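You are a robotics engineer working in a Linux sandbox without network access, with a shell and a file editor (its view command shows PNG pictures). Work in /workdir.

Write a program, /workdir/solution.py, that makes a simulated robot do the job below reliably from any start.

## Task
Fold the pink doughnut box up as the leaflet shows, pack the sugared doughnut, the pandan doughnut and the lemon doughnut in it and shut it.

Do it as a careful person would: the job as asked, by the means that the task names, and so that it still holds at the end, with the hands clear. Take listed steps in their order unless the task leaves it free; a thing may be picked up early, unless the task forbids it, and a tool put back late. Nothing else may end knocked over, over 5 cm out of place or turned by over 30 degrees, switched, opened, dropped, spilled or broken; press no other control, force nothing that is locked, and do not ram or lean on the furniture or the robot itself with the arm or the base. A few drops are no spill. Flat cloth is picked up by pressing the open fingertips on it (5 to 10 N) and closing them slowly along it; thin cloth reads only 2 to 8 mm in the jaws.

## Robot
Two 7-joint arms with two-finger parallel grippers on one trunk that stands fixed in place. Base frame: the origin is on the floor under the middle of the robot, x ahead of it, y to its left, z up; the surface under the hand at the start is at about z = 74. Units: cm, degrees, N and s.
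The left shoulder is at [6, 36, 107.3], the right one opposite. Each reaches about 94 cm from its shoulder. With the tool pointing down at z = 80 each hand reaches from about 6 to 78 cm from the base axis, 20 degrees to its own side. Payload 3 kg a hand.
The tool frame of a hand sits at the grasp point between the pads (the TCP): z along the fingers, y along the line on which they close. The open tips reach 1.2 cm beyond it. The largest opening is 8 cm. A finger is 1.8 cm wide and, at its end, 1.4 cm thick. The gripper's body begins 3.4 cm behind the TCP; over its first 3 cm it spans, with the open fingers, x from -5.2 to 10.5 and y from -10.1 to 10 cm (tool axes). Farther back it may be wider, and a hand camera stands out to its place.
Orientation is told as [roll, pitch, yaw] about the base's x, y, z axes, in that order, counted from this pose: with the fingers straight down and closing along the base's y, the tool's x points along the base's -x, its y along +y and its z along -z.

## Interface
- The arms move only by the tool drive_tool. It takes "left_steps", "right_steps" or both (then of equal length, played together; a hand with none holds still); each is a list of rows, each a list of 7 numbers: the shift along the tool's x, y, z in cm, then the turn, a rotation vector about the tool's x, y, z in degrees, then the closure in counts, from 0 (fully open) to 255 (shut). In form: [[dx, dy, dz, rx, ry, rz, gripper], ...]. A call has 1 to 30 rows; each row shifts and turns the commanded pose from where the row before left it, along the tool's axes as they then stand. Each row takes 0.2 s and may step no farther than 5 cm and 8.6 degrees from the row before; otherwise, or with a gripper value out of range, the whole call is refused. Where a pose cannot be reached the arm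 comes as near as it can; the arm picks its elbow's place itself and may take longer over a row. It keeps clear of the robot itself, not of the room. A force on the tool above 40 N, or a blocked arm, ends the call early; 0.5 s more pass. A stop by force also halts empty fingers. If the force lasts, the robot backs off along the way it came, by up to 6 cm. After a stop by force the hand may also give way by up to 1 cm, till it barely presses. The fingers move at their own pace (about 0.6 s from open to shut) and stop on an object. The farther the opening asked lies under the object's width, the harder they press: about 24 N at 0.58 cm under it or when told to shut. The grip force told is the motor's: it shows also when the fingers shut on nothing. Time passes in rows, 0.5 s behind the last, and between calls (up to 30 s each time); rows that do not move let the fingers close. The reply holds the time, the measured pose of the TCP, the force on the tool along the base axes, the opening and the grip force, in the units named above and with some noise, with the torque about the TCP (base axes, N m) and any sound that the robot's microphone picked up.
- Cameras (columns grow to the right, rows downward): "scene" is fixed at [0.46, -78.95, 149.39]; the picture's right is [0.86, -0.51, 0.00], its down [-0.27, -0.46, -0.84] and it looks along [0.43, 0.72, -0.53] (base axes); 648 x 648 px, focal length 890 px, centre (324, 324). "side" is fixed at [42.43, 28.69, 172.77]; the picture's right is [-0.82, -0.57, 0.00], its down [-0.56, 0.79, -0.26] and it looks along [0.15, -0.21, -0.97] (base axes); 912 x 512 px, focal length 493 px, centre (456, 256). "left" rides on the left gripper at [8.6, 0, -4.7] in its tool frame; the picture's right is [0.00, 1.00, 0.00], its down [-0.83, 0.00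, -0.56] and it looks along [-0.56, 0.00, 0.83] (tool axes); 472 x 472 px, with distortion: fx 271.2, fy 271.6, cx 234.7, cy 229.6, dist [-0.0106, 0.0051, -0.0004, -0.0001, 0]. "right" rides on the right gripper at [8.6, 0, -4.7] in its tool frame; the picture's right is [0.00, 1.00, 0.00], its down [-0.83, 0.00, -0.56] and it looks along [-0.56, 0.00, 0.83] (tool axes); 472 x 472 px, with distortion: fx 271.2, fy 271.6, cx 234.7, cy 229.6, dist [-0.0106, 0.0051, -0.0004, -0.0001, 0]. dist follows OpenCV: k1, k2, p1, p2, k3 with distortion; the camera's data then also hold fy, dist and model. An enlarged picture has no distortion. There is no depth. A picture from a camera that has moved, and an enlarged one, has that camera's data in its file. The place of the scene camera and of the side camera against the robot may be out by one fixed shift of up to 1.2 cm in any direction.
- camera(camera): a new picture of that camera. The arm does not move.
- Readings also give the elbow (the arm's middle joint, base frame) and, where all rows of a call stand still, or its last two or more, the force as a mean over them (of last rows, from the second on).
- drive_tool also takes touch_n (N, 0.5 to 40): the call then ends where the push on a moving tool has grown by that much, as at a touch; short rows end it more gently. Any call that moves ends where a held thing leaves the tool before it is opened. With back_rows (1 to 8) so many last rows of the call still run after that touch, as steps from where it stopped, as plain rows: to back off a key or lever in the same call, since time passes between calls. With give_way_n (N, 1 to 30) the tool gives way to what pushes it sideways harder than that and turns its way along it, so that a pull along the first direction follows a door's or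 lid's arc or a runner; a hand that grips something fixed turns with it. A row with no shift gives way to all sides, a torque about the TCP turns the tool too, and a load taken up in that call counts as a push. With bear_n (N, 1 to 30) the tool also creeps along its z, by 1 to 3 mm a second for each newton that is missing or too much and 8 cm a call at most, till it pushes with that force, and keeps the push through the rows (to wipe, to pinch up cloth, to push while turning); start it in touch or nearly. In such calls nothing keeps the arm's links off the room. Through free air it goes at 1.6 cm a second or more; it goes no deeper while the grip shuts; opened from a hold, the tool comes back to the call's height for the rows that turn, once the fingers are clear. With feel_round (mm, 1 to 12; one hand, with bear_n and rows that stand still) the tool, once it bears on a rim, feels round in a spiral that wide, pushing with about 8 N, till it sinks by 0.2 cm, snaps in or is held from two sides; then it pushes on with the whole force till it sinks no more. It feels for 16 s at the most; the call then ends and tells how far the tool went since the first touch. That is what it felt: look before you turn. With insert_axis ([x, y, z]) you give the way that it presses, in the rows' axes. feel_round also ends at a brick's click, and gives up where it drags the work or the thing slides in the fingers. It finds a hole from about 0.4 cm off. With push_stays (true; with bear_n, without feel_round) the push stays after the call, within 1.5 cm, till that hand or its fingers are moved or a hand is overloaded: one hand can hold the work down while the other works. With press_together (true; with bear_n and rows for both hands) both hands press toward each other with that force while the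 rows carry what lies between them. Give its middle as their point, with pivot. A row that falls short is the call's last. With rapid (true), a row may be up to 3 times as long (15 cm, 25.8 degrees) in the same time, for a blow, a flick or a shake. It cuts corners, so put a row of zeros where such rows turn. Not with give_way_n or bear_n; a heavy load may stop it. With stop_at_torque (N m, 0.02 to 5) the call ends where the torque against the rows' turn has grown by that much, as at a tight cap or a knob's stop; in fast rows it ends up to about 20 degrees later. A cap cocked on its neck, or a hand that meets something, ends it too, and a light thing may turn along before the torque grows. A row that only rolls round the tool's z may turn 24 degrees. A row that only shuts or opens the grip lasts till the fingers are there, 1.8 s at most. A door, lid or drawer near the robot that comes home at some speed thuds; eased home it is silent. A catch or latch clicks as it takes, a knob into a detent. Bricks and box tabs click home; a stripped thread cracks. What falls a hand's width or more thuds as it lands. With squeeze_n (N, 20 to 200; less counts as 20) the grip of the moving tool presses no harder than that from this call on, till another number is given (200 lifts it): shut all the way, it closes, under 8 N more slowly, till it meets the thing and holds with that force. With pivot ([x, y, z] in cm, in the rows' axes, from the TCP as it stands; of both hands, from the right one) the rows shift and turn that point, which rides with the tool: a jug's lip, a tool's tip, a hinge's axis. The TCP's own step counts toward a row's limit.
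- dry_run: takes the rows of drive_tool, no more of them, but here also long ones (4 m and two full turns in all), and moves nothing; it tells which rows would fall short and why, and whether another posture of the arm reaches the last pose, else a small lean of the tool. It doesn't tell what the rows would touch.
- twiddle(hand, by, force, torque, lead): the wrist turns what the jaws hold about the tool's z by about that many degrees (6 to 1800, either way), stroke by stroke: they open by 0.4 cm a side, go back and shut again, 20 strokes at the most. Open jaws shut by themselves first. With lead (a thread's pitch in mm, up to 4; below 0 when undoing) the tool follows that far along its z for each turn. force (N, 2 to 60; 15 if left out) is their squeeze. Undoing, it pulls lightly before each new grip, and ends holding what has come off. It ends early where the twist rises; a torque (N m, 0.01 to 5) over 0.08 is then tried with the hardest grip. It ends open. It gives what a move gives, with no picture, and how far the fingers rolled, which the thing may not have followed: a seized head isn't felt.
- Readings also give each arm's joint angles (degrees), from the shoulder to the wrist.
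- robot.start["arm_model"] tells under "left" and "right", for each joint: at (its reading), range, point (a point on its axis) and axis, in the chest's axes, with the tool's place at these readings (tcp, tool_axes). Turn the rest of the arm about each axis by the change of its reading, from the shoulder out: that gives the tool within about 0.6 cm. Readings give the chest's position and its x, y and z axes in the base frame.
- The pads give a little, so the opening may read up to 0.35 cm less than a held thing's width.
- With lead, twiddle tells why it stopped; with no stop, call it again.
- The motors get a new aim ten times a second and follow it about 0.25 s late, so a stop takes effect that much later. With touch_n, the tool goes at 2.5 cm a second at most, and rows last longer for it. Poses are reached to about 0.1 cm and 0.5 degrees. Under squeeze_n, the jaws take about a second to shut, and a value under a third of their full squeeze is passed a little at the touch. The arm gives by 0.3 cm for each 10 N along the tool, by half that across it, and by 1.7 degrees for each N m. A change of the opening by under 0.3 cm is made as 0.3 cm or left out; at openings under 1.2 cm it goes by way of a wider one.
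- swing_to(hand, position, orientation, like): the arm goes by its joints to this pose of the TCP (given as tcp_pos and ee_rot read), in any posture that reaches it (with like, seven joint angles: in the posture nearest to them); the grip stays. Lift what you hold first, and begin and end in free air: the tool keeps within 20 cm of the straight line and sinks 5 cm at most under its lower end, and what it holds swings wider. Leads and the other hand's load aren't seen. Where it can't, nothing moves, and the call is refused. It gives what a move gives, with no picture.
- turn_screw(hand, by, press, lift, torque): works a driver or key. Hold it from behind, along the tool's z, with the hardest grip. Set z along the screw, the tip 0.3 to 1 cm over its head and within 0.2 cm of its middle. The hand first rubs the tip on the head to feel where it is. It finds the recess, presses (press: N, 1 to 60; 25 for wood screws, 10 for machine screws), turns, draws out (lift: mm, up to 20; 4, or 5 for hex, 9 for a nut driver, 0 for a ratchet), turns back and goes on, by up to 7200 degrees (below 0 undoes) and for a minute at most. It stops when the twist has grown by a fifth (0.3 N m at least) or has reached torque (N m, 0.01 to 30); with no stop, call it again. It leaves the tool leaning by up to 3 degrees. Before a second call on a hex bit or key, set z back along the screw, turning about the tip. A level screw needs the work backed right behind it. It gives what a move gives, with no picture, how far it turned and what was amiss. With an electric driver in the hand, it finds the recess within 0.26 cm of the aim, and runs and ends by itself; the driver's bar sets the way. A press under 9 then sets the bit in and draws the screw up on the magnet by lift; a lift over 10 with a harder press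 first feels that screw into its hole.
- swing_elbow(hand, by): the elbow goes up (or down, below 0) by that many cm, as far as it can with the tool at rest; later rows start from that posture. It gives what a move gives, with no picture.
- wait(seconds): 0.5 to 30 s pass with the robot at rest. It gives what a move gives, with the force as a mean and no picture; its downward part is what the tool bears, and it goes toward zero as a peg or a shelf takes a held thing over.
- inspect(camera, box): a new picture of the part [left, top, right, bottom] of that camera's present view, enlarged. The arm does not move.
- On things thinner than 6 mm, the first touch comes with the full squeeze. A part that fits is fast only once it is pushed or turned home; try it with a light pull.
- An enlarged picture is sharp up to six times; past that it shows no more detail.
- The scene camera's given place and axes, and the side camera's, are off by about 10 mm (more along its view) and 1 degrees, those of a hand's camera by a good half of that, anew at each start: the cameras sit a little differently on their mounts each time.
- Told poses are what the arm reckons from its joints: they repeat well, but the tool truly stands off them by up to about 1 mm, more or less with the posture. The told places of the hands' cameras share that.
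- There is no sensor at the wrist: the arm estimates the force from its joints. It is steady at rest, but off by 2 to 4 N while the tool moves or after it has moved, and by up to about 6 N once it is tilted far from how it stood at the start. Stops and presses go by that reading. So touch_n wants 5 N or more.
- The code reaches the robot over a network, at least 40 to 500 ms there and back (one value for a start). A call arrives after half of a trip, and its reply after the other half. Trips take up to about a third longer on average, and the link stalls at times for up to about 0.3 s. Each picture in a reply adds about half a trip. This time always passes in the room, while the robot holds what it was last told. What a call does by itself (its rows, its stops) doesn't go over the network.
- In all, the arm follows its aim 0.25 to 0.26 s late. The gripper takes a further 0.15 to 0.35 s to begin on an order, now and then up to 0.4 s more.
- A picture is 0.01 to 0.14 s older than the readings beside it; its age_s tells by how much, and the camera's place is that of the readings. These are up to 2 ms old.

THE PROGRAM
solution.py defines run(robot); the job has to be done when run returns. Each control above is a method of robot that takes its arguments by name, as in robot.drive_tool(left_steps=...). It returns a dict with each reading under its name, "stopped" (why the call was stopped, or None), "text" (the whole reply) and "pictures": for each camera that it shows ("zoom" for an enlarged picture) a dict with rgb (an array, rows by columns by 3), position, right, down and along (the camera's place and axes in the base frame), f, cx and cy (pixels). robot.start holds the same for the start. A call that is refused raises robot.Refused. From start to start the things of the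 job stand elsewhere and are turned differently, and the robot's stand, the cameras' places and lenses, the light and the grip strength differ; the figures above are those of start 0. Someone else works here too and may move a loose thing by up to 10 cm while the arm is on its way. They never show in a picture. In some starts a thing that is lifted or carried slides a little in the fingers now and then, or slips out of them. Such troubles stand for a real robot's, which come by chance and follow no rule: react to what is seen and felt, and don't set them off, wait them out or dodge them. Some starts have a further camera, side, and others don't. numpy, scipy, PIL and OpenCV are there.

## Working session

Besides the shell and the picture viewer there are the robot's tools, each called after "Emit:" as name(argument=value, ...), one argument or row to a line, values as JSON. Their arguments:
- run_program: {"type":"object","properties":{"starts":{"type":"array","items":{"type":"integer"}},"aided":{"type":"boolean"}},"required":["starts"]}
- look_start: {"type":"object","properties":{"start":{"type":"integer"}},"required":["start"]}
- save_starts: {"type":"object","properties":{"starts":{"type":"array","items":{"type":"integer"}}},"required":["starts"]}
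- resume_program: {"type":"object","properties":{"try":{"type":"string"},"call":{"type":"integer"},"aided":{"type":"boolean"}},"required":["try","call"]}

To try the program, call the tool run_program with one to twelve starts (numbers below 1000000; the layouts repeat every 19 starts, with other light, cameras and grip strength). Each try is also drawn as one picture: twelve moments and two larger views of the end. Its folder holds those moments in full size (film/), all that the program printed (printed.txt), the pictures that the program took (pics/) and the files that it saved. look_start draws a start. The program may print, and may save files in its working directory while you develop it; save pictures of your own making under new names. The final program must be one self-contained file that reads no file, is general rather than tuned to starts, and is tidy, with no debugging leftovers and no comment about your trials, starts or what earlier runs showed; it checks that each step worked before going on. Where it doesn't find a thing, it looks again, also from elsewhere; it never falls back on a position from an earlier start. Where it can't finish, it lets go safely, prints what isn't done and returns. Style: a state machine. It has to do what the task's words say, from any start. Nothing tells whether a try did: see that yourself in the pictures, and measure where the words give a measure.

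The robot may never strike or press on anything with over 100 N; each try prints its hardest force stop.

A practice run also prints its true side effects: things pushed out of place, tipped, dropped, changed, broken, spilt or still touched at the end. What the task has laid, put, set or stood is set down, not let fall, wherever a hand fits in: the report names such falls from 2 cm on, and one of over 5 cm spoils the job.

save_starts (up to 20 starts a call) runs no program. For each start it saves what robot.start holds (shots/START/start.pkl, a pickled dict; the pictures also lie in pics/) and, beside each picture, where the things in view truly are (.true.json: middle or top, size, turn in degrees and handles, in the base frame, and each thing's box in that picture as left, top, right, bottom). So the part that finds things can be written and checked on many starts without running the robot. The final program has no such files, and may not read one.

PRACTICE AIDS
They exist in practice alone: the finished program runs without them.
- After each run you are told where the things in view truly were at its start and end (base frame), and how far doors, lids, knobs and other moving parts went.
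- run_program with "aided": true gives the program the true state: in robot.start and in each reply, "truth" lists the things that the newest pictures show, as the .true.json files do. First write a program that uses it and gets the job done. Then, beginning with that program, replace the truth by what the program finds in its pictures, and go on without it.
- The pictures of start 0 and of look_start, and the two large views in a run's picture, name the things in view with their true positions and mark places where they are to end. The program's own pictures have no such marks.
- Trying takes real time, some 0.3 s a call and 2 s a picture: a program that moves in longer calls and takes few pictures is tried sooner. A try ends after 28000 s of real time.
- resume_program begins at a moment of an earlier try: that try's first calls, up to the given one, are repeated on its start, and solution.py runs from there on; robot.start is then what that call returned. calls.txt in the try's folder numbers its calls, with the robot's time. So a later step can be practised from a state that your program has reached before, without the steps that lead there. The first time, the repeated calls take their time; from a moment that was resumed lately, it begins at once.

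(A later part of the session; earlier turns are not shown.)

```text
truly, at the end (base frame, cm): pink doughnut box middle [49.5, 25.7, 74.1], turned -89.0 degrees; sugared doughnut middle [37.2, -8.0, 76.3], turned -122.0 degrees; pink doughnut box inside top [49.9, 25.7, 74.3], turned -89.0 degrees; pandan doughnut middle [44.7, -12.7, 76.3], turned -122.0 degrees; lemon doughnut middle [52.2, -17.3, 76.3], turned -122.0 degrees; pink doughnut box left lid wing middle [55.3, 37.9, 86.2], turned to -1.1 degrees (shut 90.0, open 0.0); pink doughnut box right lid wing middle [55.6, 13.7, 86.2], turned to 1.1 degrees (shut 90.0, open 0.0); pink doughnut box tuck flap middle [55.8, 25.8, 94.5], turned to -0.8 degrees (shut 90.0, open 0.0); pink doughnut box left wall top middle [49.4, 36.2, 80.7], turned to 82.5 degrees (shut 90.0, open 0.0); pink doughnut box right wall top middle [49.7, 15.2, 80.7], turned to 81.1 degrees (shut 90.0, open 0.0); pink doughnut box lid middle [55.5, 25.8, 86.1], turned to -1.7 degrees (shut 90.0, open 0.0); pink doughnut box left front ear middle [46.3, 36.1, 77.2], turned to 89.5 degrees (shut 90.0, open 0.0); pink doughnut box left outer wall middle [49.4, 36.5, 77.4], turned to 89.6 degrees (shut 90.0, open 0.0); pink doughnut box left inner wall middle [49.4, 35.8, 77.5], turned to 96.9 degrees (shut 90.0, open 0.0); pink doughnut box right front ear middle [46.6, 15.1, 77.2], turned to 89.5 degrees (shut 90.0, open 0.0); pink doughnut box right outer wall middle [49.7, 14.8, 77.4], turned to 89.6 degrees (shut 90.0, open 0.0)
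truly, parts that move: pink doughnut box left lid wing turns from 90 (shut) to 0 (open) degrees: 0 at the start, -3.6 to 0.3 on the way, -1.1 at the end; pink doughnut box left back ear turns from 90 (shut) to 0 (open) degrees: 0 at the start, -23.5 to 135.5 on the way, 89.5 at the end; pink doughnut box lid turns from 90 (shut) to 0 (open) degrees: -0 at the start, -20.2 to 29.7 on the way, -1.7 at the end; pink doughnut box back wall turns from 90 (shut) to 0 (open) degrees: -0 at the start, -0 to 146.1 on the way, 89.4 at the end; pink doughnut box left outer wall turns from 90 (shut) to 0 (open) degrees: -0 at the start, -0 to 90.4 on the way, 89.6 at the end; pink doughnut box tuck flap turns from 90 (shut) to 0 (open) degrees: -0 at the start, -0.8 to 5 on the way, -0.8 at the end; pink doughnut box left wall top turns from 90 (shut) to 0 (open) degrees: 0 at the start, 0 to 99 on the way, 82.5 at the end; pink doughnut box left inner wall turns from 90 (shut) to 0 (open) degrees: 0 at the start, 0 to 111.4 on the way, 96.9 at the end
side_wall left: a pose is out of reach
side_wall right: a pose is out of reach
side_wall right: a pose is out of reach
side_wall right: a pose is out of reach
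Not done: side_wall right and all that comes after it.

start 144: the program ran to its end; ended at 745 s after 311 calls; force stops 1, the hardest at 40 N; side effects: none; picture: runs/078_start144/film.png
truly, at the start (base frame, cm): pink doughnut box middle [55.9, 30.4, 74.1], turned -14.0 degrees; sugared doughnut middle [64.5, 3.4, 76.3], turned 148.0 degrees; pink doughnut box inside top [56.0, 30.8, 74.3], turned -14.0 degrees; pandan doughnut middle [59.8, -4.0, 76.3], turned 148.0 degrees; lemon doughnut middle [55.1, -11.5, 76.3], turned 148.0 degrees; pink doughnut box left outer wall middle [42.2, 33.8, 74.1], turned to -0.0 degrees (shut 90.0, open 0.0); pink doughnut box left wall top middle [38.7, 34.7, 74.1], turned to -0.0 degrees (shut 90.0, open 0.0); pink doughnut box left back ear middle [45.4, 42.0, 74.1], turned to 0.0 degrees (shut 90.0, open 0.0); pink doughnut box left inner wall middle [35.3, 35.5, 74.1], turned to -0.0 degrees (shut 90.0, open 0.0); pink doughnut box left front ear middle [41.2, 25.0, 74.1], turned to -0.0 degrees (shut 90.0, open 0.0); serving board middle [59.8, -4.0, 74.6], turned 148.0 degrees; pink doughnut box back wall middle [58.0, 39.1, 74.1], turned to -0.0 degrees (shut 90.0, open 0.0); pink doughnut box front wall middle [53.8, 21.8, 74.1], turned to 0.0 degrees (shut 90.0, open 0.0); pink doughnut box left lid wing middle [48.4, 50.5, 74.1], turned to 0.0 degrees (shut 90.0, open 0.0); pink doughnut box lid middle [60.1, 47.5, 74.1], turned to -0.0 degrees (shut 90.0, open 0.0); yellow t-shirt middle [82.0, -32.1, 77.6], its own corners (two of the hem, then the upper outer ends) [[90.0, -32.2, 74.2], [82.7, -33.2, 74.2], [77.3, -22.9, 74.1], [87.5, -40.5, 74.1]], the middle of its top edge [73.7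, -30.8, 74.5], 19% lying open
truly, at the end (base frame, cm): pink doughnut box middle [50.6, 36.0, 74.1], turned -92.0 degrees; sugared doughnut middle [64.5, 3.4, 76.3], turned 148.0 degrees; pink doughnut box inside top [51.0, 36.0, 74.3], turned -92.0 degrees; pandan doughnut middle [59.8, -4.0, 76.3], turned 148.0 degrees; lemon doughnut middle [55.1, -11.5, 76.3], turned 148.0 degrees; pink doughnut box right lid wing middle [54.6, 23.7, 86.0], turned to 1.5 degrees (shut 90.0, open 0.0); pink doughnut box left lid wing middle [55.4, 47.9, 86.0], turned to -0.1 degrees (shut 90.0, open 0.0); pink doughnut box tuck flap middle [53.1, 35.9, 94.2], turned to 0.7 degrees (shut 90.0, open 0.0); pink doughnut box left wall top middle [50.9, 46.5, 80.7], turned to 81.6 degrees (shut 90.0, open 0.0); pink doughnut box lid middle [55.0, 35.8, 86.0], turned to 13.4 degrees (shut 90.0, open 0.0); pink doughnut box left front ear middle [47.7, 46.6, 77.3], turned to 89.5 degrees (shut 90.0, open 0.0); pink doughnut box right front ear middle [47.1, 25.6, 77.3], turned to 90.5 degrees (shut 90.0, open 0.0); pink doughnut box left outer wall middle [50.9, 46.8, 77.4], turned to 89.6 degrees (shut 90.0, open 0.0); pink doughnut box left inner wall middle [50.9, 46.1, 77.6], turned to 97.7 degrees (shut 90.0, open 0.0); pink doughnut box right back ear middle [53.5, 24.8, 77.3], turned to 75.9 degrees (shut 90.0, open 0.0); pink doughnut box left back ear middle [54.0, 46.4, 77.3], turned to 89.5 degrees (shut 90.0, open 0.0)
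truly, parts that move: pink doughnut box left outer wall turns from 90 (shut) to 0 (open) degrees: -0 at the start, -0 to 90.4 on the way, 89.6 at the end; pink doughnut box left wall top turns from 90 (shut) to 0 (open) degrees: -0 at the start, -0.1 to 99 on the way, 81.6 at the end; pink doughnut box left back ear turns from 90 (shut) to 0 (open) degrees: 0 at the start, -18.7 to 142.1 on the way, 89.5 at the end; pink doughnut box left inner wall turns from 90 (shut) to 0 (open) degrees: -0 at the start, -0 to 110 on the way, 97.7 at the end; pink doughnut box left front ear turns from 90 (shut) to 0 (open) degrees: -0 at the start, -16.4 to 155.8 on the way, 89.5 at the end; pink doughnut box back wall turns from 90 (shut) to 0 (open) degrees: -0 at the start, -0 to 144.3 on the way, 89.6 at the end; pink doughnut box front wall turns from 90 (shut) to 0 (open) degrees: 0 at the start, 0 to 142.3 on the way, 89.8 at the end; pink doughnut box left lid wing turns from 90 (shut) to 0 (open) degrees: 0 at the start, -0.1 to 0.2 on the way, -0.1 at the end
raise_front: the panel "front" stands at 1 degrees
side_wall left: a pose is out of reach
side_wall left: a pose is out of reach
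side_wall left: a pose is out of reach
Not done: side_wall left and all that comes after it.

start 145: the program ran to its end; ended at 618 s after 188 calls; force stops 0; side effects: none; picture: runs/078_start145/film.png
truly, at the start (base frame, cm): pink doughnut box middle [43.5, 17.6, 74.1], turned -135.0 degrees; sugared doughnut middle [46.6, -13.6, 76.3], turned -122.0 degrees; pink doughnut box inside top [43.8, 17.4, 74.3], turned -135.0 degrees; pandan doughnut middle [54.1, -18.4, 76.3], turned -122.0 degrees; lemon doughnut middle [61.5, -23.1, 76.3], turned -122.0 degrees; pink doughnut box left back ear middle [58.9, 20.7, 74.1], turned to 0.0 degrees (shut 90.0, open 0.0); pink doughnut box left outer wall middle [53.4, 27.6, 74.1], turned to -0.0 degrees (shut 90.0, open 0.0); serving board middle [54.1, -18.4, 74.6], turned -122.0 degrees; pink doughnut box left wall top middle [56.0, 30.2, 74.1], turned to 0.0 degrees (shut 90.0, open 0.0); pink doughnut box back wall middle [49.8, 11.3, 74.1], turned to -0.0 degrees (shut 90.0, open 0.0); pink doughnut box left inner wall middle [58.4, 32.7, 74.1], turned to 0.0 degrees (shut 90.0, open 0.0); pink doughnut box left lid wing middle [64.5, 13.7, 74.1], turned to 0.0 degrees (shut 90.0, open 0.0); pink doughnut box left front ear middle [46.4, 33.0, 74.1], turned to -0.0 degrees (shut 90.0, open 0.0); pink doughnut box lid middle [56.0, 5.2, 74.1], turned to -0.0 degrees (shut 90.0, open 0.0); pink doughnut box front wall middle [37.2, 23.9, 74.1], turned to 0.0 degrees (shut 90.0, open 0.0); yellow t-shirt middle [72.0, -42.1, 77.6], its own corners (two of the hem, then the upper outer ends) [[80.0, -42.2, 74.2], [72.8, -43.2, 74.2], [67.3, -32.9, 74.1], [77.5, -50.5, 74.1]], the middle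 of its top edge [63.7, -40.8, 74.5], 19% lying open
truly, at the end (base frame, cm): pink doughnut box middle [51.7, 24.2, 74.1], turned -90.0 degrees; sugared doughnut middle [46.6, -13.6, 76.3], turned -122.0 degrees; pink doughnut box inside top [52.1, 24.2, 74.3], turned -90.0 degrees; pandan doughnut middle [54.1, -18.4, 76.3], turned -122.0 degrees; lemon doughnut middle [61.5, -23.1, 76.3], turned -122.0 degrees; pink doughnut box tuck flap middle [59.1, 24.2, 91.1], turned to -9.4 degrees (shut 90.0, open 0.0); pink doughnut box left lid wing middle [61.2, 36.3, 83.0], turned to -0.7 degrees (shut 90.0, open 0.0); pink doughnut box right lid wing middle [61.1, 12.1, 83.0], turned to -1.4 degrees (shut 90.0, open 0.0); pink doughnut box right front ear middle [47.2, 13.6, 78.0], turned to 85.7 degrees (shut 90.0, open 0.0); pink doughnut box left front ear middle [44.9, 37.3, 77.0], turned to -0.6 degrees (shut 90.0, open 0.0); pink doughnut box right inner wall middle [51.6, 3.0, 74.2], turned to 0.3 degrees (shut 90.0, open 0.0); pink doughnut box left inner wall middle [51.8, 45.4, 74.2], turned to -0.0 degrees (shut 90.0, open 0.0); pink doughnut box right wall top middle [51.6, 6.6, 74.2], turned to -0.4 degrees (shut 90.0, open 0.0); pink doughnut box left wall top middle [51.8, 41.9, 74.2], turned to -0.0 degrees (shut 90.0, open 0.0); pink doughnut box right outer wall middle [51.6, 10.1, 74.2], turned to 0.2 degrees (shut 90.0, open 0.0); pink doughnut box left outer wall middle [51.7, 38.3, 74.2], turned to 0.0 degrees (shut 90.0, open 0.0)
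truly, parts that move: pink doughnut box left back ear turns from 90 (shut) to 0 (open) degrees: 0 at the start, 0 to 0.1 on the way, 0.1 at the end; pink doughnut box left outer wall turns from 90 (shut) to 0 (open) degrees: -0 at the start, -0 to 0.3 on the way, 0 at the end; pink doughnut box left wall top turns from 90 (shut) to 0 (open) degrees: 0 at the start, 0 to 0 on the way, -0 at the end; pink doughnut box back wall turns from 90 (shut) to 0 (open) degrees: -0 at the start, -0 to 66.6 on the way, 33.2 at the end; pink doughnut box left inner wall turns from 90 (shut) to 0 (open) degrees: 0 at the start, 0 to 0 on the way, -0 at the end; pink doughnut box left lid wing turns from 90 (shut) to 0 (open) degrees: 0 at the start, -13.3 to 0.1 on the way, -0.7 at the end; pink doughnut box left front ear turns from 90 (shut) to 0 (open) degrees: -0 at the start, -12.7 to -0 on the way, -0.6 at the end; pink doughnut box lid turns from 90 (shut) to 0 (open) degrees: -0 at the start, -0 to 140.9 on the way, 74.3 at the end
ears right: the panel "right back ear" stands at -13 degrees
ears right: the panel "right back ear" stands at -10 degrees
ears right: the panel "right back ear" stands at -11 degrees
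Not done: ears right and all that comes after it.

start 147: the program ran to its end; ended at 921 s after 382 calls; force stops 0; side effects: order sugared was dropped, not set down; sugared doughnut was let fall 26 cm into its place; picture: runs/078_start147/film.png
truly, at the start (base frame, cm): pink doughnut box middle [47.8, 14.0, 74.1], turned -30.0 degrees; sugared doughnut middle [40.4, -28.7, 76.3], turned -26.0 degrees; pink doughnut box inside top [48.0, 14.4, 74.3], turned -30.0 degrees; pandan doughnut middle [44.3, -20.8, 76.3], turned -26.0 degrees; lemon doughnut middle [48.1, -12.9, 76.3], turned -26.0 degrees; pink doughnut box lid middle [56.7, 29.2, 74.1], turned to -0.0 degrees (shut 90.0, open 0.0); serving board middle [44.3, -20.8, 74.6], turned -26.0 degrees; pink doughnut box back wall middle [52.3, 21.7, 74.1], turned to -0.0 degrees (shut 90.0, open 0.0); yellow t-shirt middle [77.0, -42.1, 77.6], its own corners (two of the hem, then the upper outer ends) [[85.0, -42.2, 74.2], [77.8, -43.2, 74.2], [72.3, -32.9, 74.1], [82.5, -50.5, 74.1]], the middle of its top edge [68.7, -40.8, 74.5], 19% lying open; pink doughnut box right lid wing middle [67.2, 23.1, 74.1], turned to 0.0 degrees (shut 90.0, open 0.0); pink doughnut box right back ear middle [63.4, 15.0, 74.1], turned to 0.0 degrees (shut 90.0, open 0.0); pink doughnut box tuck flap middle [60.9, 36.5, 74.1], turned to -0.0 degrees (shut 90.0, open 0.0); pink doughnut box left lid wing middle [46.3, 35.4, 74.1], turned to 0.0 degrees (shut 90.0, open 0.0); pink doughnut box left back ear middle [41.0, 28.2, 74.1], turned to 0.0 degrees (shut 90.0, open 0.0); pink doughnut box right outer wall middle [60.0, 6.9, 74.1], turned to -0.0 degrees (shut 90.0, open 0.0); pink doughnut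 box right wall top middle [63.1, 5.1, 74.1], turned to 0.0 degrees (shut 90.0, open 0.0)
truly, at the end (base frame, cm): pink doughnut box middle [50.8, 23.3, 74.1], turned -91.0 degrees; sugared doughnut middle [51.7, 17.2, 75.4], turned -137.0 degrees; pink doughnut box inside top [51.2, 23.3, 74.3], turned -91.0 degrees; pandan doughnut middle [44.3, -20.8, 76.3], turned -26.0 degrees; lemon doughnut middle [48.1, -12.9, 76.3], turned -26.0 degrees; pink doughnut box right lid wing middle [58.1, 13.5, 86.4], turned to 92.0 degrees (shut 90.0, open 0.0); pink doughnut box left lid wing middle [58.4, 32.8, 86.4], turned to 91.3 degrees (shut 90.0, open 0.0); pink doughnut box right wall top middle [50.7, 12.7, 80.7], turned to 82.7 degrees (shut 90.0, open 0.0); pink doughnut box left wall top middle [51.0, 33.8, 80.7], turned to 81.7 degrees (shut 90.0, open 0.0); pink doughnut box tuck flap middle [62.0, 23.1, 91.3], turned to 75.5 degrees (shut 90.0, open 0.0); pink doughnut box right front ear middle [47.5, 12.8, 77.3], turned to 89.5 degrees (shut 90.0, open 0.0); pink doughnut box left front ear middle [47.8, 33.8, 77.3], turned to 89.5 degrees (shut 90.0, open 0.0); pink doughnut box right outer wall middle [50.7, 12.4, 77.4], turned to 89.6 degrees (shut 90.0, open 0.0); pink doughnut box left outer wall middle [51.0, 34.1, 77.4], turned to 89.6 degrees (shut 90.0, open 0.0); pink doughnut box right inner wall middle [50.7, 13.1, 77.5], turned to 96.6 degrees (shut 90.0, open 0.0); pink doughnut box left inner wall middle [51.0, 33.4, 77.6], turned to 97.6 degrees (shut 90.0, open 0.0)
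truly, parts that move: pink doughnut box lid turns from 90 (shut) to 0 (open) degrees: -0 at the start, -71.4 to 15.5 on the way, -41.8 at the end; pink doughnut box back wall turns from 90 (shut) to 0 (open) degrees: -0 at the start, -0 to 145.9 on the way, 90.6 at the end; pink doughnut box right lid wing turns from 90 (shut) to 0 (open) degrees: 0 at the start, 0 to 154 on the way, 92 at the end; pink doughnut box right back ear turns from 90 (shut) to 0 (open) degrees: 0 at the start, -23 to 131.6 on the way, 89.5 at the end; pink doughnut box tuck flap turns from 90 (shut) to 0 (open) degrees: -0 at the start, -1.7 to 126.6 on the way, 75.5 at the end; pink doughnut box left lid wing turns from 90 (shut) to 0 (open) degrees: 0 at the start, 0 to 152.8 on the way, 91.3 at the end; pink doughnut box left back ear turns from 90 (shut) to 0 (open) degrees: 0 at the start, -23 to 140.1 on the way, 89.5 at the end; pink doughnut box right outer wall turns from 90 (shut) to 0 (open) degrees: -0 at the start, -3.1 to 90.4 on the way, 89.6 at the end
pack sugared: the sugared doughnut has slipped out of the fingers
pack sugared: the sugared doughnut is nowhere to be seen
pack sugared: the sugared doughnut is nowhere to be seen
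Not done: pack sugared and all that comes after it.

start 148: the program ran to its end; ended at 1117 s after 436 calls; force stops 0; side effects: none; picture: runs/078_start148/film.png
truly, at the start (base frame, cm): pink doughnut box middle [48.1, 13.5, 74.1], turned -71.0 degrees; sugared doughnut middle [54.5, -24.4, 76.3], turned -102.0 degrees; pink doughnut box inside top [48.5, 13.7, 74.3], turned -71.0 degrees; pandan doughnut middle [63.1, -26.2, 76.3], turned -102.0 degrees; lemon doughnut middle [71.7, -28.0, 76.3], turned -102.0 degrees; serving board middle [63.1, -26.2, 74.6], turned -102.0 degrees; pink doughnut box lid middle [64.8, 19.3, 74.1], turned to -0.0 degrees (shut 90.0, open 0.0); pink doughnut box back wall middle [56.5, 16.5, 74.1], turned to -0.0 degrees (shut 90.0, open 0.0); pink doughnut box right lid wing middle [68.8, 7.9, 74.1], turned to 0.0 degrees (shut 90.0, open 0.0); pink doughnut box right back ear middle [60.7, 4.1, 74.1], turned to 0.0 degrees (shut 90.0, open 0.0); pink doughnut box tuck flap middle [72.7, 22.1, 74.1], turned to -0.0 degrees (shut 90.0, open 0.0); pink doughnut box left lid wing middle [60.8, 30.8, 74.1], turned to 0.0 degrees (shut 90.0, open 0.0); pink doughnut box right outer wall middle [52.7, 0.2, 74.1], turned to -0.0 degrees (shut 90.0, open 0.0); pink doughnut box left back ear middle [52.1, 28.7, 74.1], turned to 0.0 degrees (shut 90.0, open 0.0); pink doughnut box right wall top middle [53.9, -3.2, 74.1], turned to 0.0 degrees (shut 90.0, open 0.0); pink doughnut box right inner wall middle [55.1, -6.5, 74.1], turned to 0.0 degrees (shut 90.0, open 0.0)
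truly, at the end (base frame, cm): pink doughnut box middle [50.8, 20.0, 74.1], turned -86.0 degrees; sugared doughnut middle [52.3, 19.9, 75.4], turned -100.0 degrees; pink doughnut box inside top [51.2, 20.0, 74.3], turned -86.0 degrees; pandan doughnut middle [48.4, 24.0, 75.4], turned -99.0 degrees; lemon doughnut middle [49.1, 15.7, 75.4], turned -100.0 degrees; pink doughnut box left wall top middle [50.1, 30.5, 80.7], turned to 81.0 degrees (shut 90.0, open 0.0); pink doughnut box right wall top middle [51.5, 9.5, 80.7], turned to 80.8 degrees (shut 90.0, open 0.0); pink doughnut box left lid wing middle [50.3, 29.7, 78.0], turned to 89.1 degrees (shut 90.0, open 0.0); pink doughnut box left front ear middle [46.9, 30.3, 77.3], turned to 89.5 degrees (shut 90.0, open 0.0); pink doughnut box left outer wall middle [50.1, 30.8, 77.4], turned to 89.6 degrees (shut 90.0, open 0.0); pink doughnut box left inner wall middle [50.1, 30.1, 77.6], turned to 98.2 degrees (shut 90.0, open 0.0); pink doughnut box right lid wing middle [51.5, 10.4, 78.0], turned to 91.7 degrees (shut 90.0, open 0.0); pink doughnut box right outer wall middle [51.5, 9.1, 77.4], turned to 89.6 degrees (shut 90.0, open 0.0); pink doughnut box right inner wall middle [51.4, 9.9, 77.6], turned to 98.5 degrees (shut 90.0, open 0.0); pink doughnut box left back ear middle [53.2, 30.7, 77.2], turned to 89.5 degrees (shut 90.0, open 0.0); pink doughnut box lid middle [50.8, 20.0, 80.4], turned to 91.2 degrees (shut 90.0, open 0.0)
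truly, parts that move: pink doughnut box lid turns from 90 (shut) to 0 (open) degrees: -0 at the start, -70.1 to 91.2 on the way, 91.2 at the end; pink doughnut box back wall turns from 90 (shut) to 0 (open) degrees: -0 at the start, -0 to 146.1 on the way, 91.2 at the end; pink doughnut box right lid wing turns from 90 (shut) to 0 (open) degrees: 0 at the start, 0 to 153.6 on the way, 91.7 at the end; pink doughnut box right back ear turns from 90 (shut) to 0 (open) degrees: 0 at the start, -23.6 to 126.5 on the way, 89.5 at the end; pink doughnut box tuck flap turns from 90 (shut) to 0 (open) degrees: -0 at the start, -1.7 to 126.4 on the way, 88.4 at the end; pink doughnut box left lid wing turns from 90 (shut) to 0 (open) degrees: 0 at the start, -0.6 to 154.7 on the way, 89.1 at the end; pink doughnut box right outer wall turns from 90 (shut) to 0 (open) degrees: -0 at the start, -3.2 to 90.4 on the way, 89.6 at the end; pink doughnut box left back ear turns from 90 (shut) to 0 (open) degrees: 0 at the start, -23.6 to 136.7 on the way, 89.5 at the end
pack lemon: there is no doughnut in the jaws
The box is folded, packed and shut.
```

```bash
cd /workdir; for d in runs/078_*; do echo "$d $(grep -c click $d/log.txt) $(tail -1 $d/log.txt)"; grep PRINT $d/log.txt | cut -c1-150; done
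```

```text
runs/078_start130 0 real seconds 554.5999302864075 cpu 19.416634511
PRINT back_wall: stopped in row 19 (left hand): the force on the tool passed its limit at 44 N (the readings are from after the stop); the commanded p
PRINT back_wall: the panel "back" stands at 45 degrees
PRINT back_wall: a pose is out of reach
PRINT Not done: back_wall and all that comes after it.
runs/078_start131 2 real seconds 2730.214464187622 cpu 21.524421841
PRINT raise_front: the panel "front" stands at -1 degrees
PRINT side_wall right: the panel "right outer" stands at 50 degrees
PRINT pack sugared: the sugared doughnut has slipped out of the fingers
PRINT shut: stopped in row 8 (left hand): the force on the tool passed its limit at 51 N (the readings are from after the stop); the commanded pose is
PRINT The box is folded, packed and shut.
runs/078_start132 2 real seconds 1678.2407128810883 cpu 14.64180348
PRINT raise_front: the panel "front" stands at 3 degrees
PRINT side_wall left: a pose is out of reach
PRINT side_wall right: a pose is out of reach
PRINT side_wall right: a pose is out of reach
PRINT side_wall right: a pose is out of reach
PRINT Not done: side_wall right and all that comes after it.
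runs/078_start133 0 real seconds 213.04877400398254 cpu 5.182860246
PRINT raise_front: stopped in row 7 (right hand): the force on the tool passed its limit at 40 N (the readings are from after the stop); the commanded
PRINT raise_front: the panel "front" stands at -1 degrees
PRINT raise_front: the panel "front" stands at -0 degrees
PRINT Not done: raise_front and all that comes after it.
runs/078_start134 2 real seconds 1843.3405017852783 cpu 13.503334308
PRINT raise_front: the panel "front" stands at 1 degrees
PRINT side_wall right: a pose is out of reach
PRINT side_wall right: a pose is out of reach
PRINT side_wall right: a pose is out of reach
PRINT Not done: side_wall right and all that comes after it.
runs/078_start135 2 real seconds 2369.4450767040253 cpu 17.389652733
PRINT front_wall: a pose is out of reach
PRINT tuck: the tuck flap is not creased or the lid is not wide open
PRINT tuck: a pose is out of reach
PRINT tuck: a pose is out of reach
PRINT Not done: tuck and all that comes after it.
runs/078_start136 2 real seconds 1714.7735385894775 cpu 12.127541598
PRINT side_wall right: a pose is out of reach
PRINT side_wall right: a pose is out of reach
PRINT side_wall right: a pose is out of reach
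PRINT Not done: side_wall right and all that comes after it.
runs/078_start137 2 real seconds 1758.3426113128662 cpu 13.640804042
PRINT side_wall left: a pose is out of reach
PRINT side_wall right: a pose is out of reach
PRINT side_wall right: a pose is out of reach
PRINT side_wall right: a pose is out of reach
PRINT Not done: side_wall right and all that comes after it.
runs/078_start144 1 real seconds 1355.3138303756714 cpu 12.861157538
PRINT raise_front: the panel "front" stands at 1 degrees
PRINT side_wall left: a pose is out of reach
PRINT side_wall left: a pose is out of reach
PRINT side_wall left: a pose is out of reach
PRINT Not done: side_wall left and all that comes after it.
runs/078_start145 0 real seconds 1075.4649653434753 cpu 55.765017082
PRINT ears right: the panel "right back ear" stands at -13 degrees
PRINT ears right: the panel "right back ear" stands at -10 degrees
PRINT ears right: the panel "right back ear" stands at -11 degrees
PRINT Not done: ears right and all that comes after it.
runs/078_start147 2 real seconds 1857.7475280761719 cpu 18.977609362
PRINT pack sugared: the sugared doughnut has slipped out of the fingers
PRINT pack sugared: the sugared doughnut is nowhere to be seen
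PRINT pack sugared: the sugared doughnut is nowhere to be seen
PRINT Not done: pack sugared and all that comes after it.
runs/078_start148 2 real seconds 2214.433206796646 cpu 18.943855486
PRINT pack lemon: there is no doughnut in the jaws
PRINT The box is folded, packed and shut.
```

```bash
cd /workdir; ls; ls runs | tail -15; wc -l core.py eyes.py moves.py job.py dev.py; cat w; cat lg; cat build.sh
```

```text
__pycache__
build.sh
c4.py
clear.py
fake.py
lg
lib0.py
lib1.py
mont.py
ortho.py
pics
rect.py
runs
shotlib.py
shots
solution.py
src
src_068
src_071
src_072
src_072b
src_073
src_old
start0
t5.py
v
vt.py
w
075_start129
076_start129
077_start129
078_start130
078_start131
078_start132
078_start133
078_start134
078_start135
078_start136
078_start137
078_start144
078_start145
078_start147
078_start148
0 total
#!/bin/bash
# w run first last [width] [J] : log lines of calls first..last
awk -v a=$2 -v b=$3 '{n=($1=="!")?$2:$1; if (n ~ /^[0-9]+$/) c=n+0; if (c>=a && c<=b) print}' /workdir/runs/$1/log.txt | sed -E "$([ -z "$5" ] && echo 's/J\([^)]*\)//g;') s/\(the readings are.*//; s/; the commanded pose.*//; s/^([0-9]+) [a-z_]+\/([a-z_]+\/)?/\1 /; s/ box\(-?0\.[0-2],-?0\.[0-2],0\.[12]\)y-?[01]\??//" | cut -c1-${4:-150}
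#!/bin/bash
cut -c1-${1:-200} $(ls -d /workdir/runs/* | tail -1)/log.txt
#!/bin/bash
cd /workdir/src && cat "$@" > ../solution.py && python3 -m py_compile ../solution.pywc: core.py: No such file or directory
wc: eyes.py: No such file or directory
wc: moves.py: No such file or directory
wc: job.py: No such file or directory
wc: dev.py: No such file or directory
```

```bash
cd /workdir; cat src/job.py 2>/dev/null || cat job.py
```

```text
# ---------------------------------------------------------------- the job
# What has to stay off the serving board in each place: (half length, front, back) in the box's frame.
FLAT_ZONE = ((25.5, -7, 7), (16.5, -8, 29))
FLAP_ZONE = ((27.5, -8.5, 8.5),)
BOX_ZONE = ((15, -6, 12),)
ATTEMPTS = 5
Place = namedtuple('Place', 'x y z lean')    # for a doughnut in the box: where the TCP lets go, and how the hand leans
PLACES = (Place(0, 1.6, 3.85, 8), Place(-4.15, -1.9, 3.7, 0), Place(4.15, -1.9, 3.7, 0))


def clearance(box, zone, points):
    x, y, _ = box.local(points).T
    return min(np.hypot(np.maximum(abs(x) - half, 0), y - np.clip(y, front, back)).min() for half, front, back in zone)


def apart(a, b):
    """How far the card of a box moves between two frames."""
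    return np.linalg.norm(a.o - b.o) + abs(wrap(a.yaw - b.yaw)) / 4


class Job:
    """The state machine. A state acts, looks at what came of it and names the next state, or raises Trouble."""

    def __init__(self, robot):
        self.robot, self.H = robot, Hands(robot)
        self.eyes = Eyes(robot, self.H)
        self.grip, self.moving, self.failures = None, (), Counter()

    @property
    def box(self):
        return self.eyes.box

    def run(self, state=('survey',)):
        while state:
            try:
                if self.failures[state]:
                    self.recover()
                state = getattr(self, state[0])(*state[1:])
            except (Trouble, self.robot.Refused) as trouble:
                self.failures[state] += 1
                print(f'{" ".join(state)}: {trouble}')
                if self.failures[state] >= ATTEMPTS:
                    return self.give_up(state)
        print('The box is folded, packed and shut.')

    def recover(self):
        """Clears the hands away and sees how things stand, if need be from elsewhere."""
        self.withdraw()
        if self.box:
            try:
                self.eyes.look(*self.moving)
            except Trouble:
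                self.overview(0)
                self.eyes.look(*self.moving)
                self.post(*SIDE)

    def give_up(self, state):
        try:
            self.withdraw()
        except (Trouble, self.robot.Refused) as trouble:
            print(f'The hands are not clear: {trouble}')
        print(f'Not done: {" ".join(state)} and all that comes after it.')

    # ------------------------------------------------------------ hands to and from the box
    def lookout(self, hand):
        """High over that end of the box and a little in front of it, with the camera looking along it."""
        return End(Frame(self.box.o, -90), hand).pose([21, -np.clip(self.box.o[0] - 37, 0, 6), 35], -25, width=8)

    def overview(self, y):
        self.H.move({h: [Pose(np.array([33, 10 + y - 18 * SIDE[h], TABLE + 38]), DOWNWARD, 8)] for h in SIDE})

    def post(self, *hands):
        """Sends free hands up to their lookouts."""
        H = self.H
        H.move({h: [Pose(np.r_[H.aim[h].p[:2], max(H.aim[h].p[2], TABLE + 28)], H.aim[h].R), self.lookout(h)]
                for h in hands})
        for hand in hands:
            H.settle(hand)

    def let_go(self):
        H, hand, self.grip = self.H, self.grip[1], None
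        H.go(hand, H.shifted(hand, 0, max(3.5, H.width(hand))))
        H.go(hand, H.shifted(hand, -7.5 * H.aim[hand].R[:, 2]))
        return hand

    def release(self):
        if self.grip:
            self.post(self.let_go())

    def withdraw(self):
        """Takes both hands away from wherever they are; one that is hemmed in gets a second turn."""
        H, waiting = self.H, sorted(SIDE, key=lambda h: bool(self.grip) and h == self.grip[1])
        self.grip = None
        for hand in waiting:
            pinching = .1 < H.width(hand) < 2 and H.reply[hand + '_grip_force'] > 5
            if self.box and H.aim[hand].p[2] < TABLE + 27:
                with suppress(Trouble):
                    H.go(hand, H.shifted(hand, 0, 3.5 if pinching else None))
                    H.go(hand, H.shifted(hand, -8 * H.aim[hand].R[:, 2]), step=2)
        for hand in 2 * waiting if self.box else ():
            with suppress(Trouble):
                out = H.aim[hand].p[:2] - [0, 6 * SIDE[hand]] - SHOULDER[hand]
                spot = SHOULDER[hand] + unit(out) * np.clip(np.linalg.norm(out), 35, 70)
                H.go(hand, Pose(np.r_[spot, max(H.aim[hand].p[2], TABLE + 28)], H.aim[hand].R), self.lookout(hand))
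                H.settle(hand)
                waiting = [h for h in waiting if h != hand]
            if not waiting:
                break

    def approach(self, hand, way):
        """Brings a hand near along way(box), and again if the box has been moved in the meantime."""
        for _ in range(4):
            box, (high, *lower) = self.box, way(self.box)
            self.H.go(hand, high)
            self.H.settle(hand)
            self.H.go(hand, *lower)
            self.eyes.look()
            if apart(box, self.box) < 1.2:
                return
            self.post(hand)
        raise Trouble('the box does not stay in its place')

    def hold(self, kind, hand):
        """Has the other hand hold the box, in one of four ways, for work at this hand's end."""
        H, holder = self.H, OTHER[hand]
        if self.grip != (kind, holder):
            self.release()
            if kind == 'rim':
                self.approach(holder, lambda box: [rim_press(End(box, hand), z) for z in (16, 3)])
                H.press(holder, rim_press(End(self.box, hand)), 22)
            elif kind == 'side':
                self.approach(holder, lambda box: [side_grip(End(box, hand), *yz, 4.5) for yz in ((-10, 19), (-6, 5))])
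                pinch_side(H, End(self.box, hand))
            else:
                y = -11 if self.eyes.angles['back'] > 30 else -7.5
                self.approach(holder, lambda box: [front_grip(End(box, hand), kind == 'front', *yz, 7)
                                                   for yz in ((y, 22), (y, 12), (-7.5, 6))])
                pinch_front(H, End(self.box, hand), kind == 'front')
                self.eyes.angles['front'] = 90
            self.grip = kind, holder
            self.eyes.look()
        return End(self.box, hand)

    def tow(self, x, y, yaw, zone):
        """Tows the box by its front wall to the first place left of (x, y) that it can reach clear of the board."""
        self.release()
        self.find_doughnuts()
        start, doughnuts = self.box, list(self.eyes.doughnuts.values())
        needed = min(7.7, clearance(start, zone, doughnuts) - .2)
        yaw = start.yaw + wrap(yaw - start.yaw)
        for y in np.arange(y, y + 30, .5):
            goal, turn = Frame([x, y, TABLE], yaw), Frame([min(x, start.o[0]), y, TABLE], start.yaw)
            passed = [Frame(a.o + k * (b.o - a.o), a.yaw + k * (b.yaw - a.yaw))
                      for a, b in ((start, turn), (turn, goal)) for k in np.linspace(0, 1, 15)]
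            if clearance(goal, zone, doughnuts) > 7.7 and all(clearance(f, zone, doughnuts) > needed for f in passed):
                break
        if apart(start, goal) > 3:
            cramped = min(np.hypot(*(f.world([5, -8, 0])[:2] - SHOULDER['left'])) for f in (start, goal)) < 29
            idle = 'left' if cramped else 'right'
            aside, grips = self.lookout(idle), [f.world([5, -8, 0])[1] * SIDE[idle] for f in (start, turn, goal)]
            aside.p[1] = SIDE[idle] * (min(grips) - 20)
            self.H.go(idle, aside)
            E = self.hold('tow', idle)
            self.H.go(E.other, *[front_grip(End(f, E.hand), False) for f in (turn, goal)], step=1.5, turn=5)
            self.eyes.box = goal
            self.release()
            self.eyes.look()
            if apart(self.box, goal) > 3:
                raise Trouble('the box has not come along')

    def verify(self, least, **expected):
        """Looks at the panels that were just folded."""
        self.eyes.expect(**expected)
        self.eyes.look(*expected)
        for panel in expected:
            if self.eyes.angles[panel] < least:
                raise Trouble(f'the panel "{panel}" stands at {self.eyes.angles[panel]:.0f} degrees')

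    # ------------------------------------------------------------ doughnuts
    def hover(self, x, y, height):
        H = self.H
        H.go('right', raised(H.aim['right'], max(0, TABLE + 26 - H.aim['right'].p[2])),
             Pose(np.array([np.clip(x, 36, 62), min(y, 18), TABLE + height]), DOWNWARD, 7.5))
        H.settle('right')

    def find_doughnuts(self):
        """Looks over the table on the right till all three doughnuts are in one picture."""
        first = np.mean(list(self.eyes.doughnuts.values()) or [[50, -12, 0]], axis=0)[:2] - [10, 0]
        for x, y in (first, (33, -8), (46, -20), (46, 0), (33, -26), (56, -12)):
            self.hover(x, min(y, self.H.aim['left'].p[1] - 32), 36)
            if self.eyes.find_doughnuts():
                return self.post('right')
        raise Trouble('the three doughnuts are not to be seen')

    def seek(self, name):
        """Looks for a doughnut from over its last place, then from farther round."""
        last, box = self.eyes.doughnuts[name][:2], self.box.o[:2]
        for x, y in (last - [8, 0], box - [6, 8], box - [8, 22], last - [14, 12], last - [-2, 12], box - [16, 0]):
            self.hover(x, y, 28)
            if any(self.eyes.find_doughnut(name, hand) for hand in ('right', 'left')):
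                return
        raise Trouble(f'the {name} doughnut is nowhere to be seen')

    def free_place(self):
        """The first place in the box that no doughnut lies on."""
        inside = [self.box.local(p) for name, p in self.eyes.doughnuts.items() if self.eyes.packed(name)]
        return max(PLACES, key=lambda place: min([4.6] + [np.hypot(*(p[:2] - place[:2])) for p in inside]))

    def grip_bearing(self, name):
        """The hand's turn that keeps its fingers off the other doughnuts and its body off the box."""
        spot, others = self.eyes.doughnuts[name], [p for n, p in self.eyes.doughnuts.items() if n != name]

        def room(turn):
            across = np.outer([-1, 1], [-sin(turn), cos(turn), 0])
            fingers = min(np.hypot(*(spot + 4.5 * a - p)[:2]) for a in across for p in others) - 3.4
            return min(.5, fingers, clearance(self.box, ((11, -6, 12),), spot + 10 * across) - 3)
        return max((0, 20, -20, 40, -40, 60, -60, 80), key=room) - 90

    def take(self, name, lean):
        H, eyes = self.H, self.eyes

        def over(height):
            return Frame(eyes.doughnuts[name], bearing).pose([0, 0, height], -90, lean)
        for height in (12, 6):
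            for _ in range(3):
                spot, bearing = eyes.doughnuts[name], self.grip_bearing(name)
                H.go('right', over(height))
                if not eyes.find_doughnut(name, 'right'):
                    raise Trouble(f'the {name} doughnut is no longer in its place')
                if np.linalg.norm(eyes.doughnuts[name] - spot) < 2:
                    break
        H.go('right', over(4), over(.8), step=2)
        grip_doughnut(H, over(.8))
        H.go('right', over(5), step=1.5)

    def put(self, name, place):
        H, eyes = self.H, self.eyes
        x, y, z, lean = place

        def over(y, z, width=None, x=x):
            return self.box.pose([x, y, z], -90, lean, width=width)

        def carry(*poses, step):
            H.go('right', *poses, step=step)
            if not holds_doughnut(H):
                raise Trouble(f'the {name} doughnut has slipped out of the fingers')
        carry(over(-4, 7.5, x=23), step=2.5)
        eyes.look()
        carry(over(-4, 11.5, x=22), over(-4, 11.5), step=2.5)
        eyes.look()
        front = min(y, -.5)
        H.go('right', over(front, 11), over(front, z + 2), over(min(y, .5), z + .5), over(y, z), step=1)
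        H.go('right', *[over(y, z, 5.8)] * 3)
        eyes.doughnuts[name] = self.box.world([x, y, 1.35])
        H.go('right', over(min(y, .5), z + 1), over(front, z + 4), over(front, 14, 7.5), step=2)
        H.go('right', self.box.pose([x + 6, -4, 26], -90, width=8))
        if not eyes.find_doughnut(name, 'left') or not eyes.packed(name):
            raise Trouble(f'the {name} doughnut is not in the box')

    # ------------------------------------------------------------ the states
    def survey(self):
        H, eyes = self.H, self.eyes
        for y in (0, 14, -14):
            self.overview(y)
            views = eyes.views()
            if eyes.find_blank(views):
                break
        else:
            raise Trouble('the flat box is nowhere to be seen')
        middle = Frame(self.box.world([0, 5, 0]), -90)
        H.move({h: [End(middle, h).pose([16, -8, 25], -45)] for h in SIDE})
        views += eyes.views()
        self.post(*SIDE)
        views += eyes.views()
        if len(views) < 5 or not eyes.find_blank(views):
            raise Trouble('the pictures of the flat box do not agree')
        self.find_doughnuts()
        eyes.far = free_depth(views, eyes.state(), eyes.doughnuts.values())
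        return 'raise_front',

    def at_front(self, on_base):
        """One hand presses on the blank, on its base or behind it, while the other comes round to the front wall.
        Gives that hand, the wall's hinge and the way that the hand came."""
        hand = 'right' if np.hypot(*(self.box.world([0, -20, 0])[:2] - SHOULDER['right'])) < 78 else 'left'
        k = SIDE[hand]
        turn = np.clip(90 - k * (self.box.yaw + 90), 45, 90)
        spot = (0, 2.3 + 4.7 * sin(turn), 90 + k * turn) if on_base else (-4 * k, 9.5, 90 + 45 * k)
        self.approach(OTHER[hand], lambda box: [presser(box, *spot, z) for z in (20, 4)])
        self.H.press(OTHER[hand], presser(self.box, *spot), 24)
        hinge = self.box.child(3 * k, -5.65, -90)
        aside = Frame(self.box.world([0, -14, 0]), np.clip(self.box.yaw, -120, -60))
        way = [Pose(aside.world(p), hinge.pose([0, 0, 0], 0).R, 0) for p in ([24 * k, 2, 22], [14 * k, -2, 11])]
        self.H.go(hand, *way)
        return hand, hinge, way

    def raise_front(self):
        self.moving = 'front',
        if self.eyes.angles['front'] < 12:
            hand, hinge, way = self.at_front(on_base=True)
            lift_front(self.H, hand, hinge)
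            self.H.go(hand, *way[::-1])
            self.post(*SIDE)
            self.verify(12, front=25)
        return 'front_wall',

    def front_wall(self):
        hand, hinge, way = self.at_front(on_base=False)
        crease_front(self.H, hand, hinge, int(np.clip(self.eyes.angles['front'] - 5, 15, 60)))
        self.H.go(hand, *way[::-1])
        self.post(*SIDE)
        self.verify(80, front=87)
        return 'turn_blank',

    def turn_blank(self):
        self.tow(np.clip(self.eyes.far - 41, 37, 52), 16, -45, FLAT_ZONE)
        return 'back_wall',

    def back_wall(self):
        H, self.moving = self.H, ('back', 'lid')
        self.approach('right', lambda box: [presser(box, 20, 0, 0, z) for z in (22, 4)])
        H.press('right', presser(self.box, 20, 0, 0), 20)
        fold_back(H, self.box, self.eyes.angles['back'])
        self.post(*SIDE)
        self.eyes.expect(lid=4, tuck=0, **{f'{hand} {panel}': angle for hand in SIDE
                                           for panel, angle in (('front ear', -3), ('back ear', -10), ('wing', 0))})
        self.verify(76, back=86)
        return 'square_blank',

    def square_blank(self):
        self.tow(np.clip(self.eyes.far - 25, 47, 51), 20, -90, FLAP_ZONE)
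        return 'ears', 'right'

    def ears(self, hand):
        self.moving = hand + ' front ear', hand + ' back ear'
        E, angles = self.hold('front', hand), self.eyes.angles
        if angles[hand + ' front ear'] < 65:
            fold_front_ear(self.H, E)
        if angles[hand + ' back ear'] < 65:
            fold_back_ear(self.H, E)
        self.post(hand)
        self.verify(65, **{hand + ' front ear': 88, hand + ' back ear': 85})
        return ('ears', 'left') if hand == 'right' else ('raise_flap', 'left')

    def raise_flap(self, hand):
        self.moving = hand + ' outer',
        if self.eyes.angles[hand + ' outer'] < 22:
            lift_flap(self.H, self.hold('front', hand))
            self.post(hand)
            self.verify(22, **{hand + ' outer': 35})
        return 'side_wall', hand

    def side_wall(self, hand):
        H, E, angles = self.H, self.hold('front', hand), self.eyes.angles
        outer, top, inner = (f'{hand} {panel}' for panel in ('outer', 'top', 'inner'))
        heard, rolled = H.heard, angles[top] + angles[inner] > 45
        self.moving = (outer,) if rolled else (outer, top, inner)
        if rolled:
            stand_rolled_flap(H, E, angles[outer])
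        else:
            if hand == 'right' and angles['lid'] > -4:
                tip_lid(H, E, angles['lid'])
                angles['lid'] = -8
            stand_flap(H, E)
        if hand == 'left':
            self.let_go()
            prop_back(H, E, angles['back'], angles['lid'])
        if not rolled:
            roll_flap(H, E)
        self.eyes.lock(**{top: 90, inner: 90})
        self.moving = outer,
        for _ in range(3):
            work_wall(H, E, CLAMP)
            if not self.grip:
                leave_back(H, E)
                pinch_front(H, E, True)
                self.grip = 'front', E.other
            if H.width(hand) < 1.3:
                push_home(H, E)
            if H.heard == heard:
                work_wall(H, E, EASE)
            if H.heard > heard:
                break
        leave_wall(H, E) if H.heard > heard else unroll_flap(H, E)
        self.post(hand)
        if H.heard > heard:
            angles.update(front=90, back=90)
        self.verify(78, **{outer: 90})
        if H.heard == heard and self.failures['side_wall', hand] < 2:
            raise Trouble('the tabs have not clicked into their slots')
        self.eyes.lock(front=90, back=90, **{outer: 90, hand + ' front ear': 90, hand + ' back ear': 90})
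        return ('raise_flap', 'right') if hand == 'left' else ('bring_near',)

    def bring_near(self):
        if self.box.o[1] > 24:
            self.tow(np.clip(self.eyes.far - 25, 47, 50), 20, -90, BOX_ZONE)
        return 'wing', 'right'

    def wing(self, hand):
        self.moving = hand + ' wing',
        fold_wing(self.H, self.hold('front' if hand == 'right' else 'side', hand), self.eyes.angles['lid'])
        self.post(hand)
        self.verify(84, **{hand + ' wing': 92})
        return ('wing', 'left') if hand == 'right' else ('tuck',)

    def tuck(self):
        angles, self.moving = self.eyes.angles, ('lid', 'tuck')
        fold_tuck(self.H, self.hold('side', 'left'), angles['lid'], angles['tuck'])
        self.post('left')
        angles.update(lid=-38, tuck=77)
        self.release()
        self.eyes.look('lid', 'tuck')
        if angles['tuck'] < 62 or angles['lid'] > -24:
            raise Trouble('the tuck flap is not creased or the lid is not wide open')
        return 'pack', DOUGHNUTS[0]

    def pack(self, name):
        self.seek(name)
        if not self.eyes.packed(name):
            place = self.free_place()
            self.take(name, place.lean)
            self.put(name, place)
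        return ('shut',) if name == DOUGHNUTS[-1] else ('pack', DOUGHNUTS[DOUGHNUTS.index(name) + 1])

    def shut(self):
        self.post('right')
        self.eyes.look('lid', 'tuck')
        angles = self.eyes.angles
        shut_lid(self.H, self.hold('rim', 'left'), angles['lid'], angles['tuck'])
        self.post('left')
        self.eyes.expect(lid=90, tuck=90)
        self.release()
        self.H.wait(20)
        self.verify(80, lid=90)


def run(robot):
    Job(robot).run()
```

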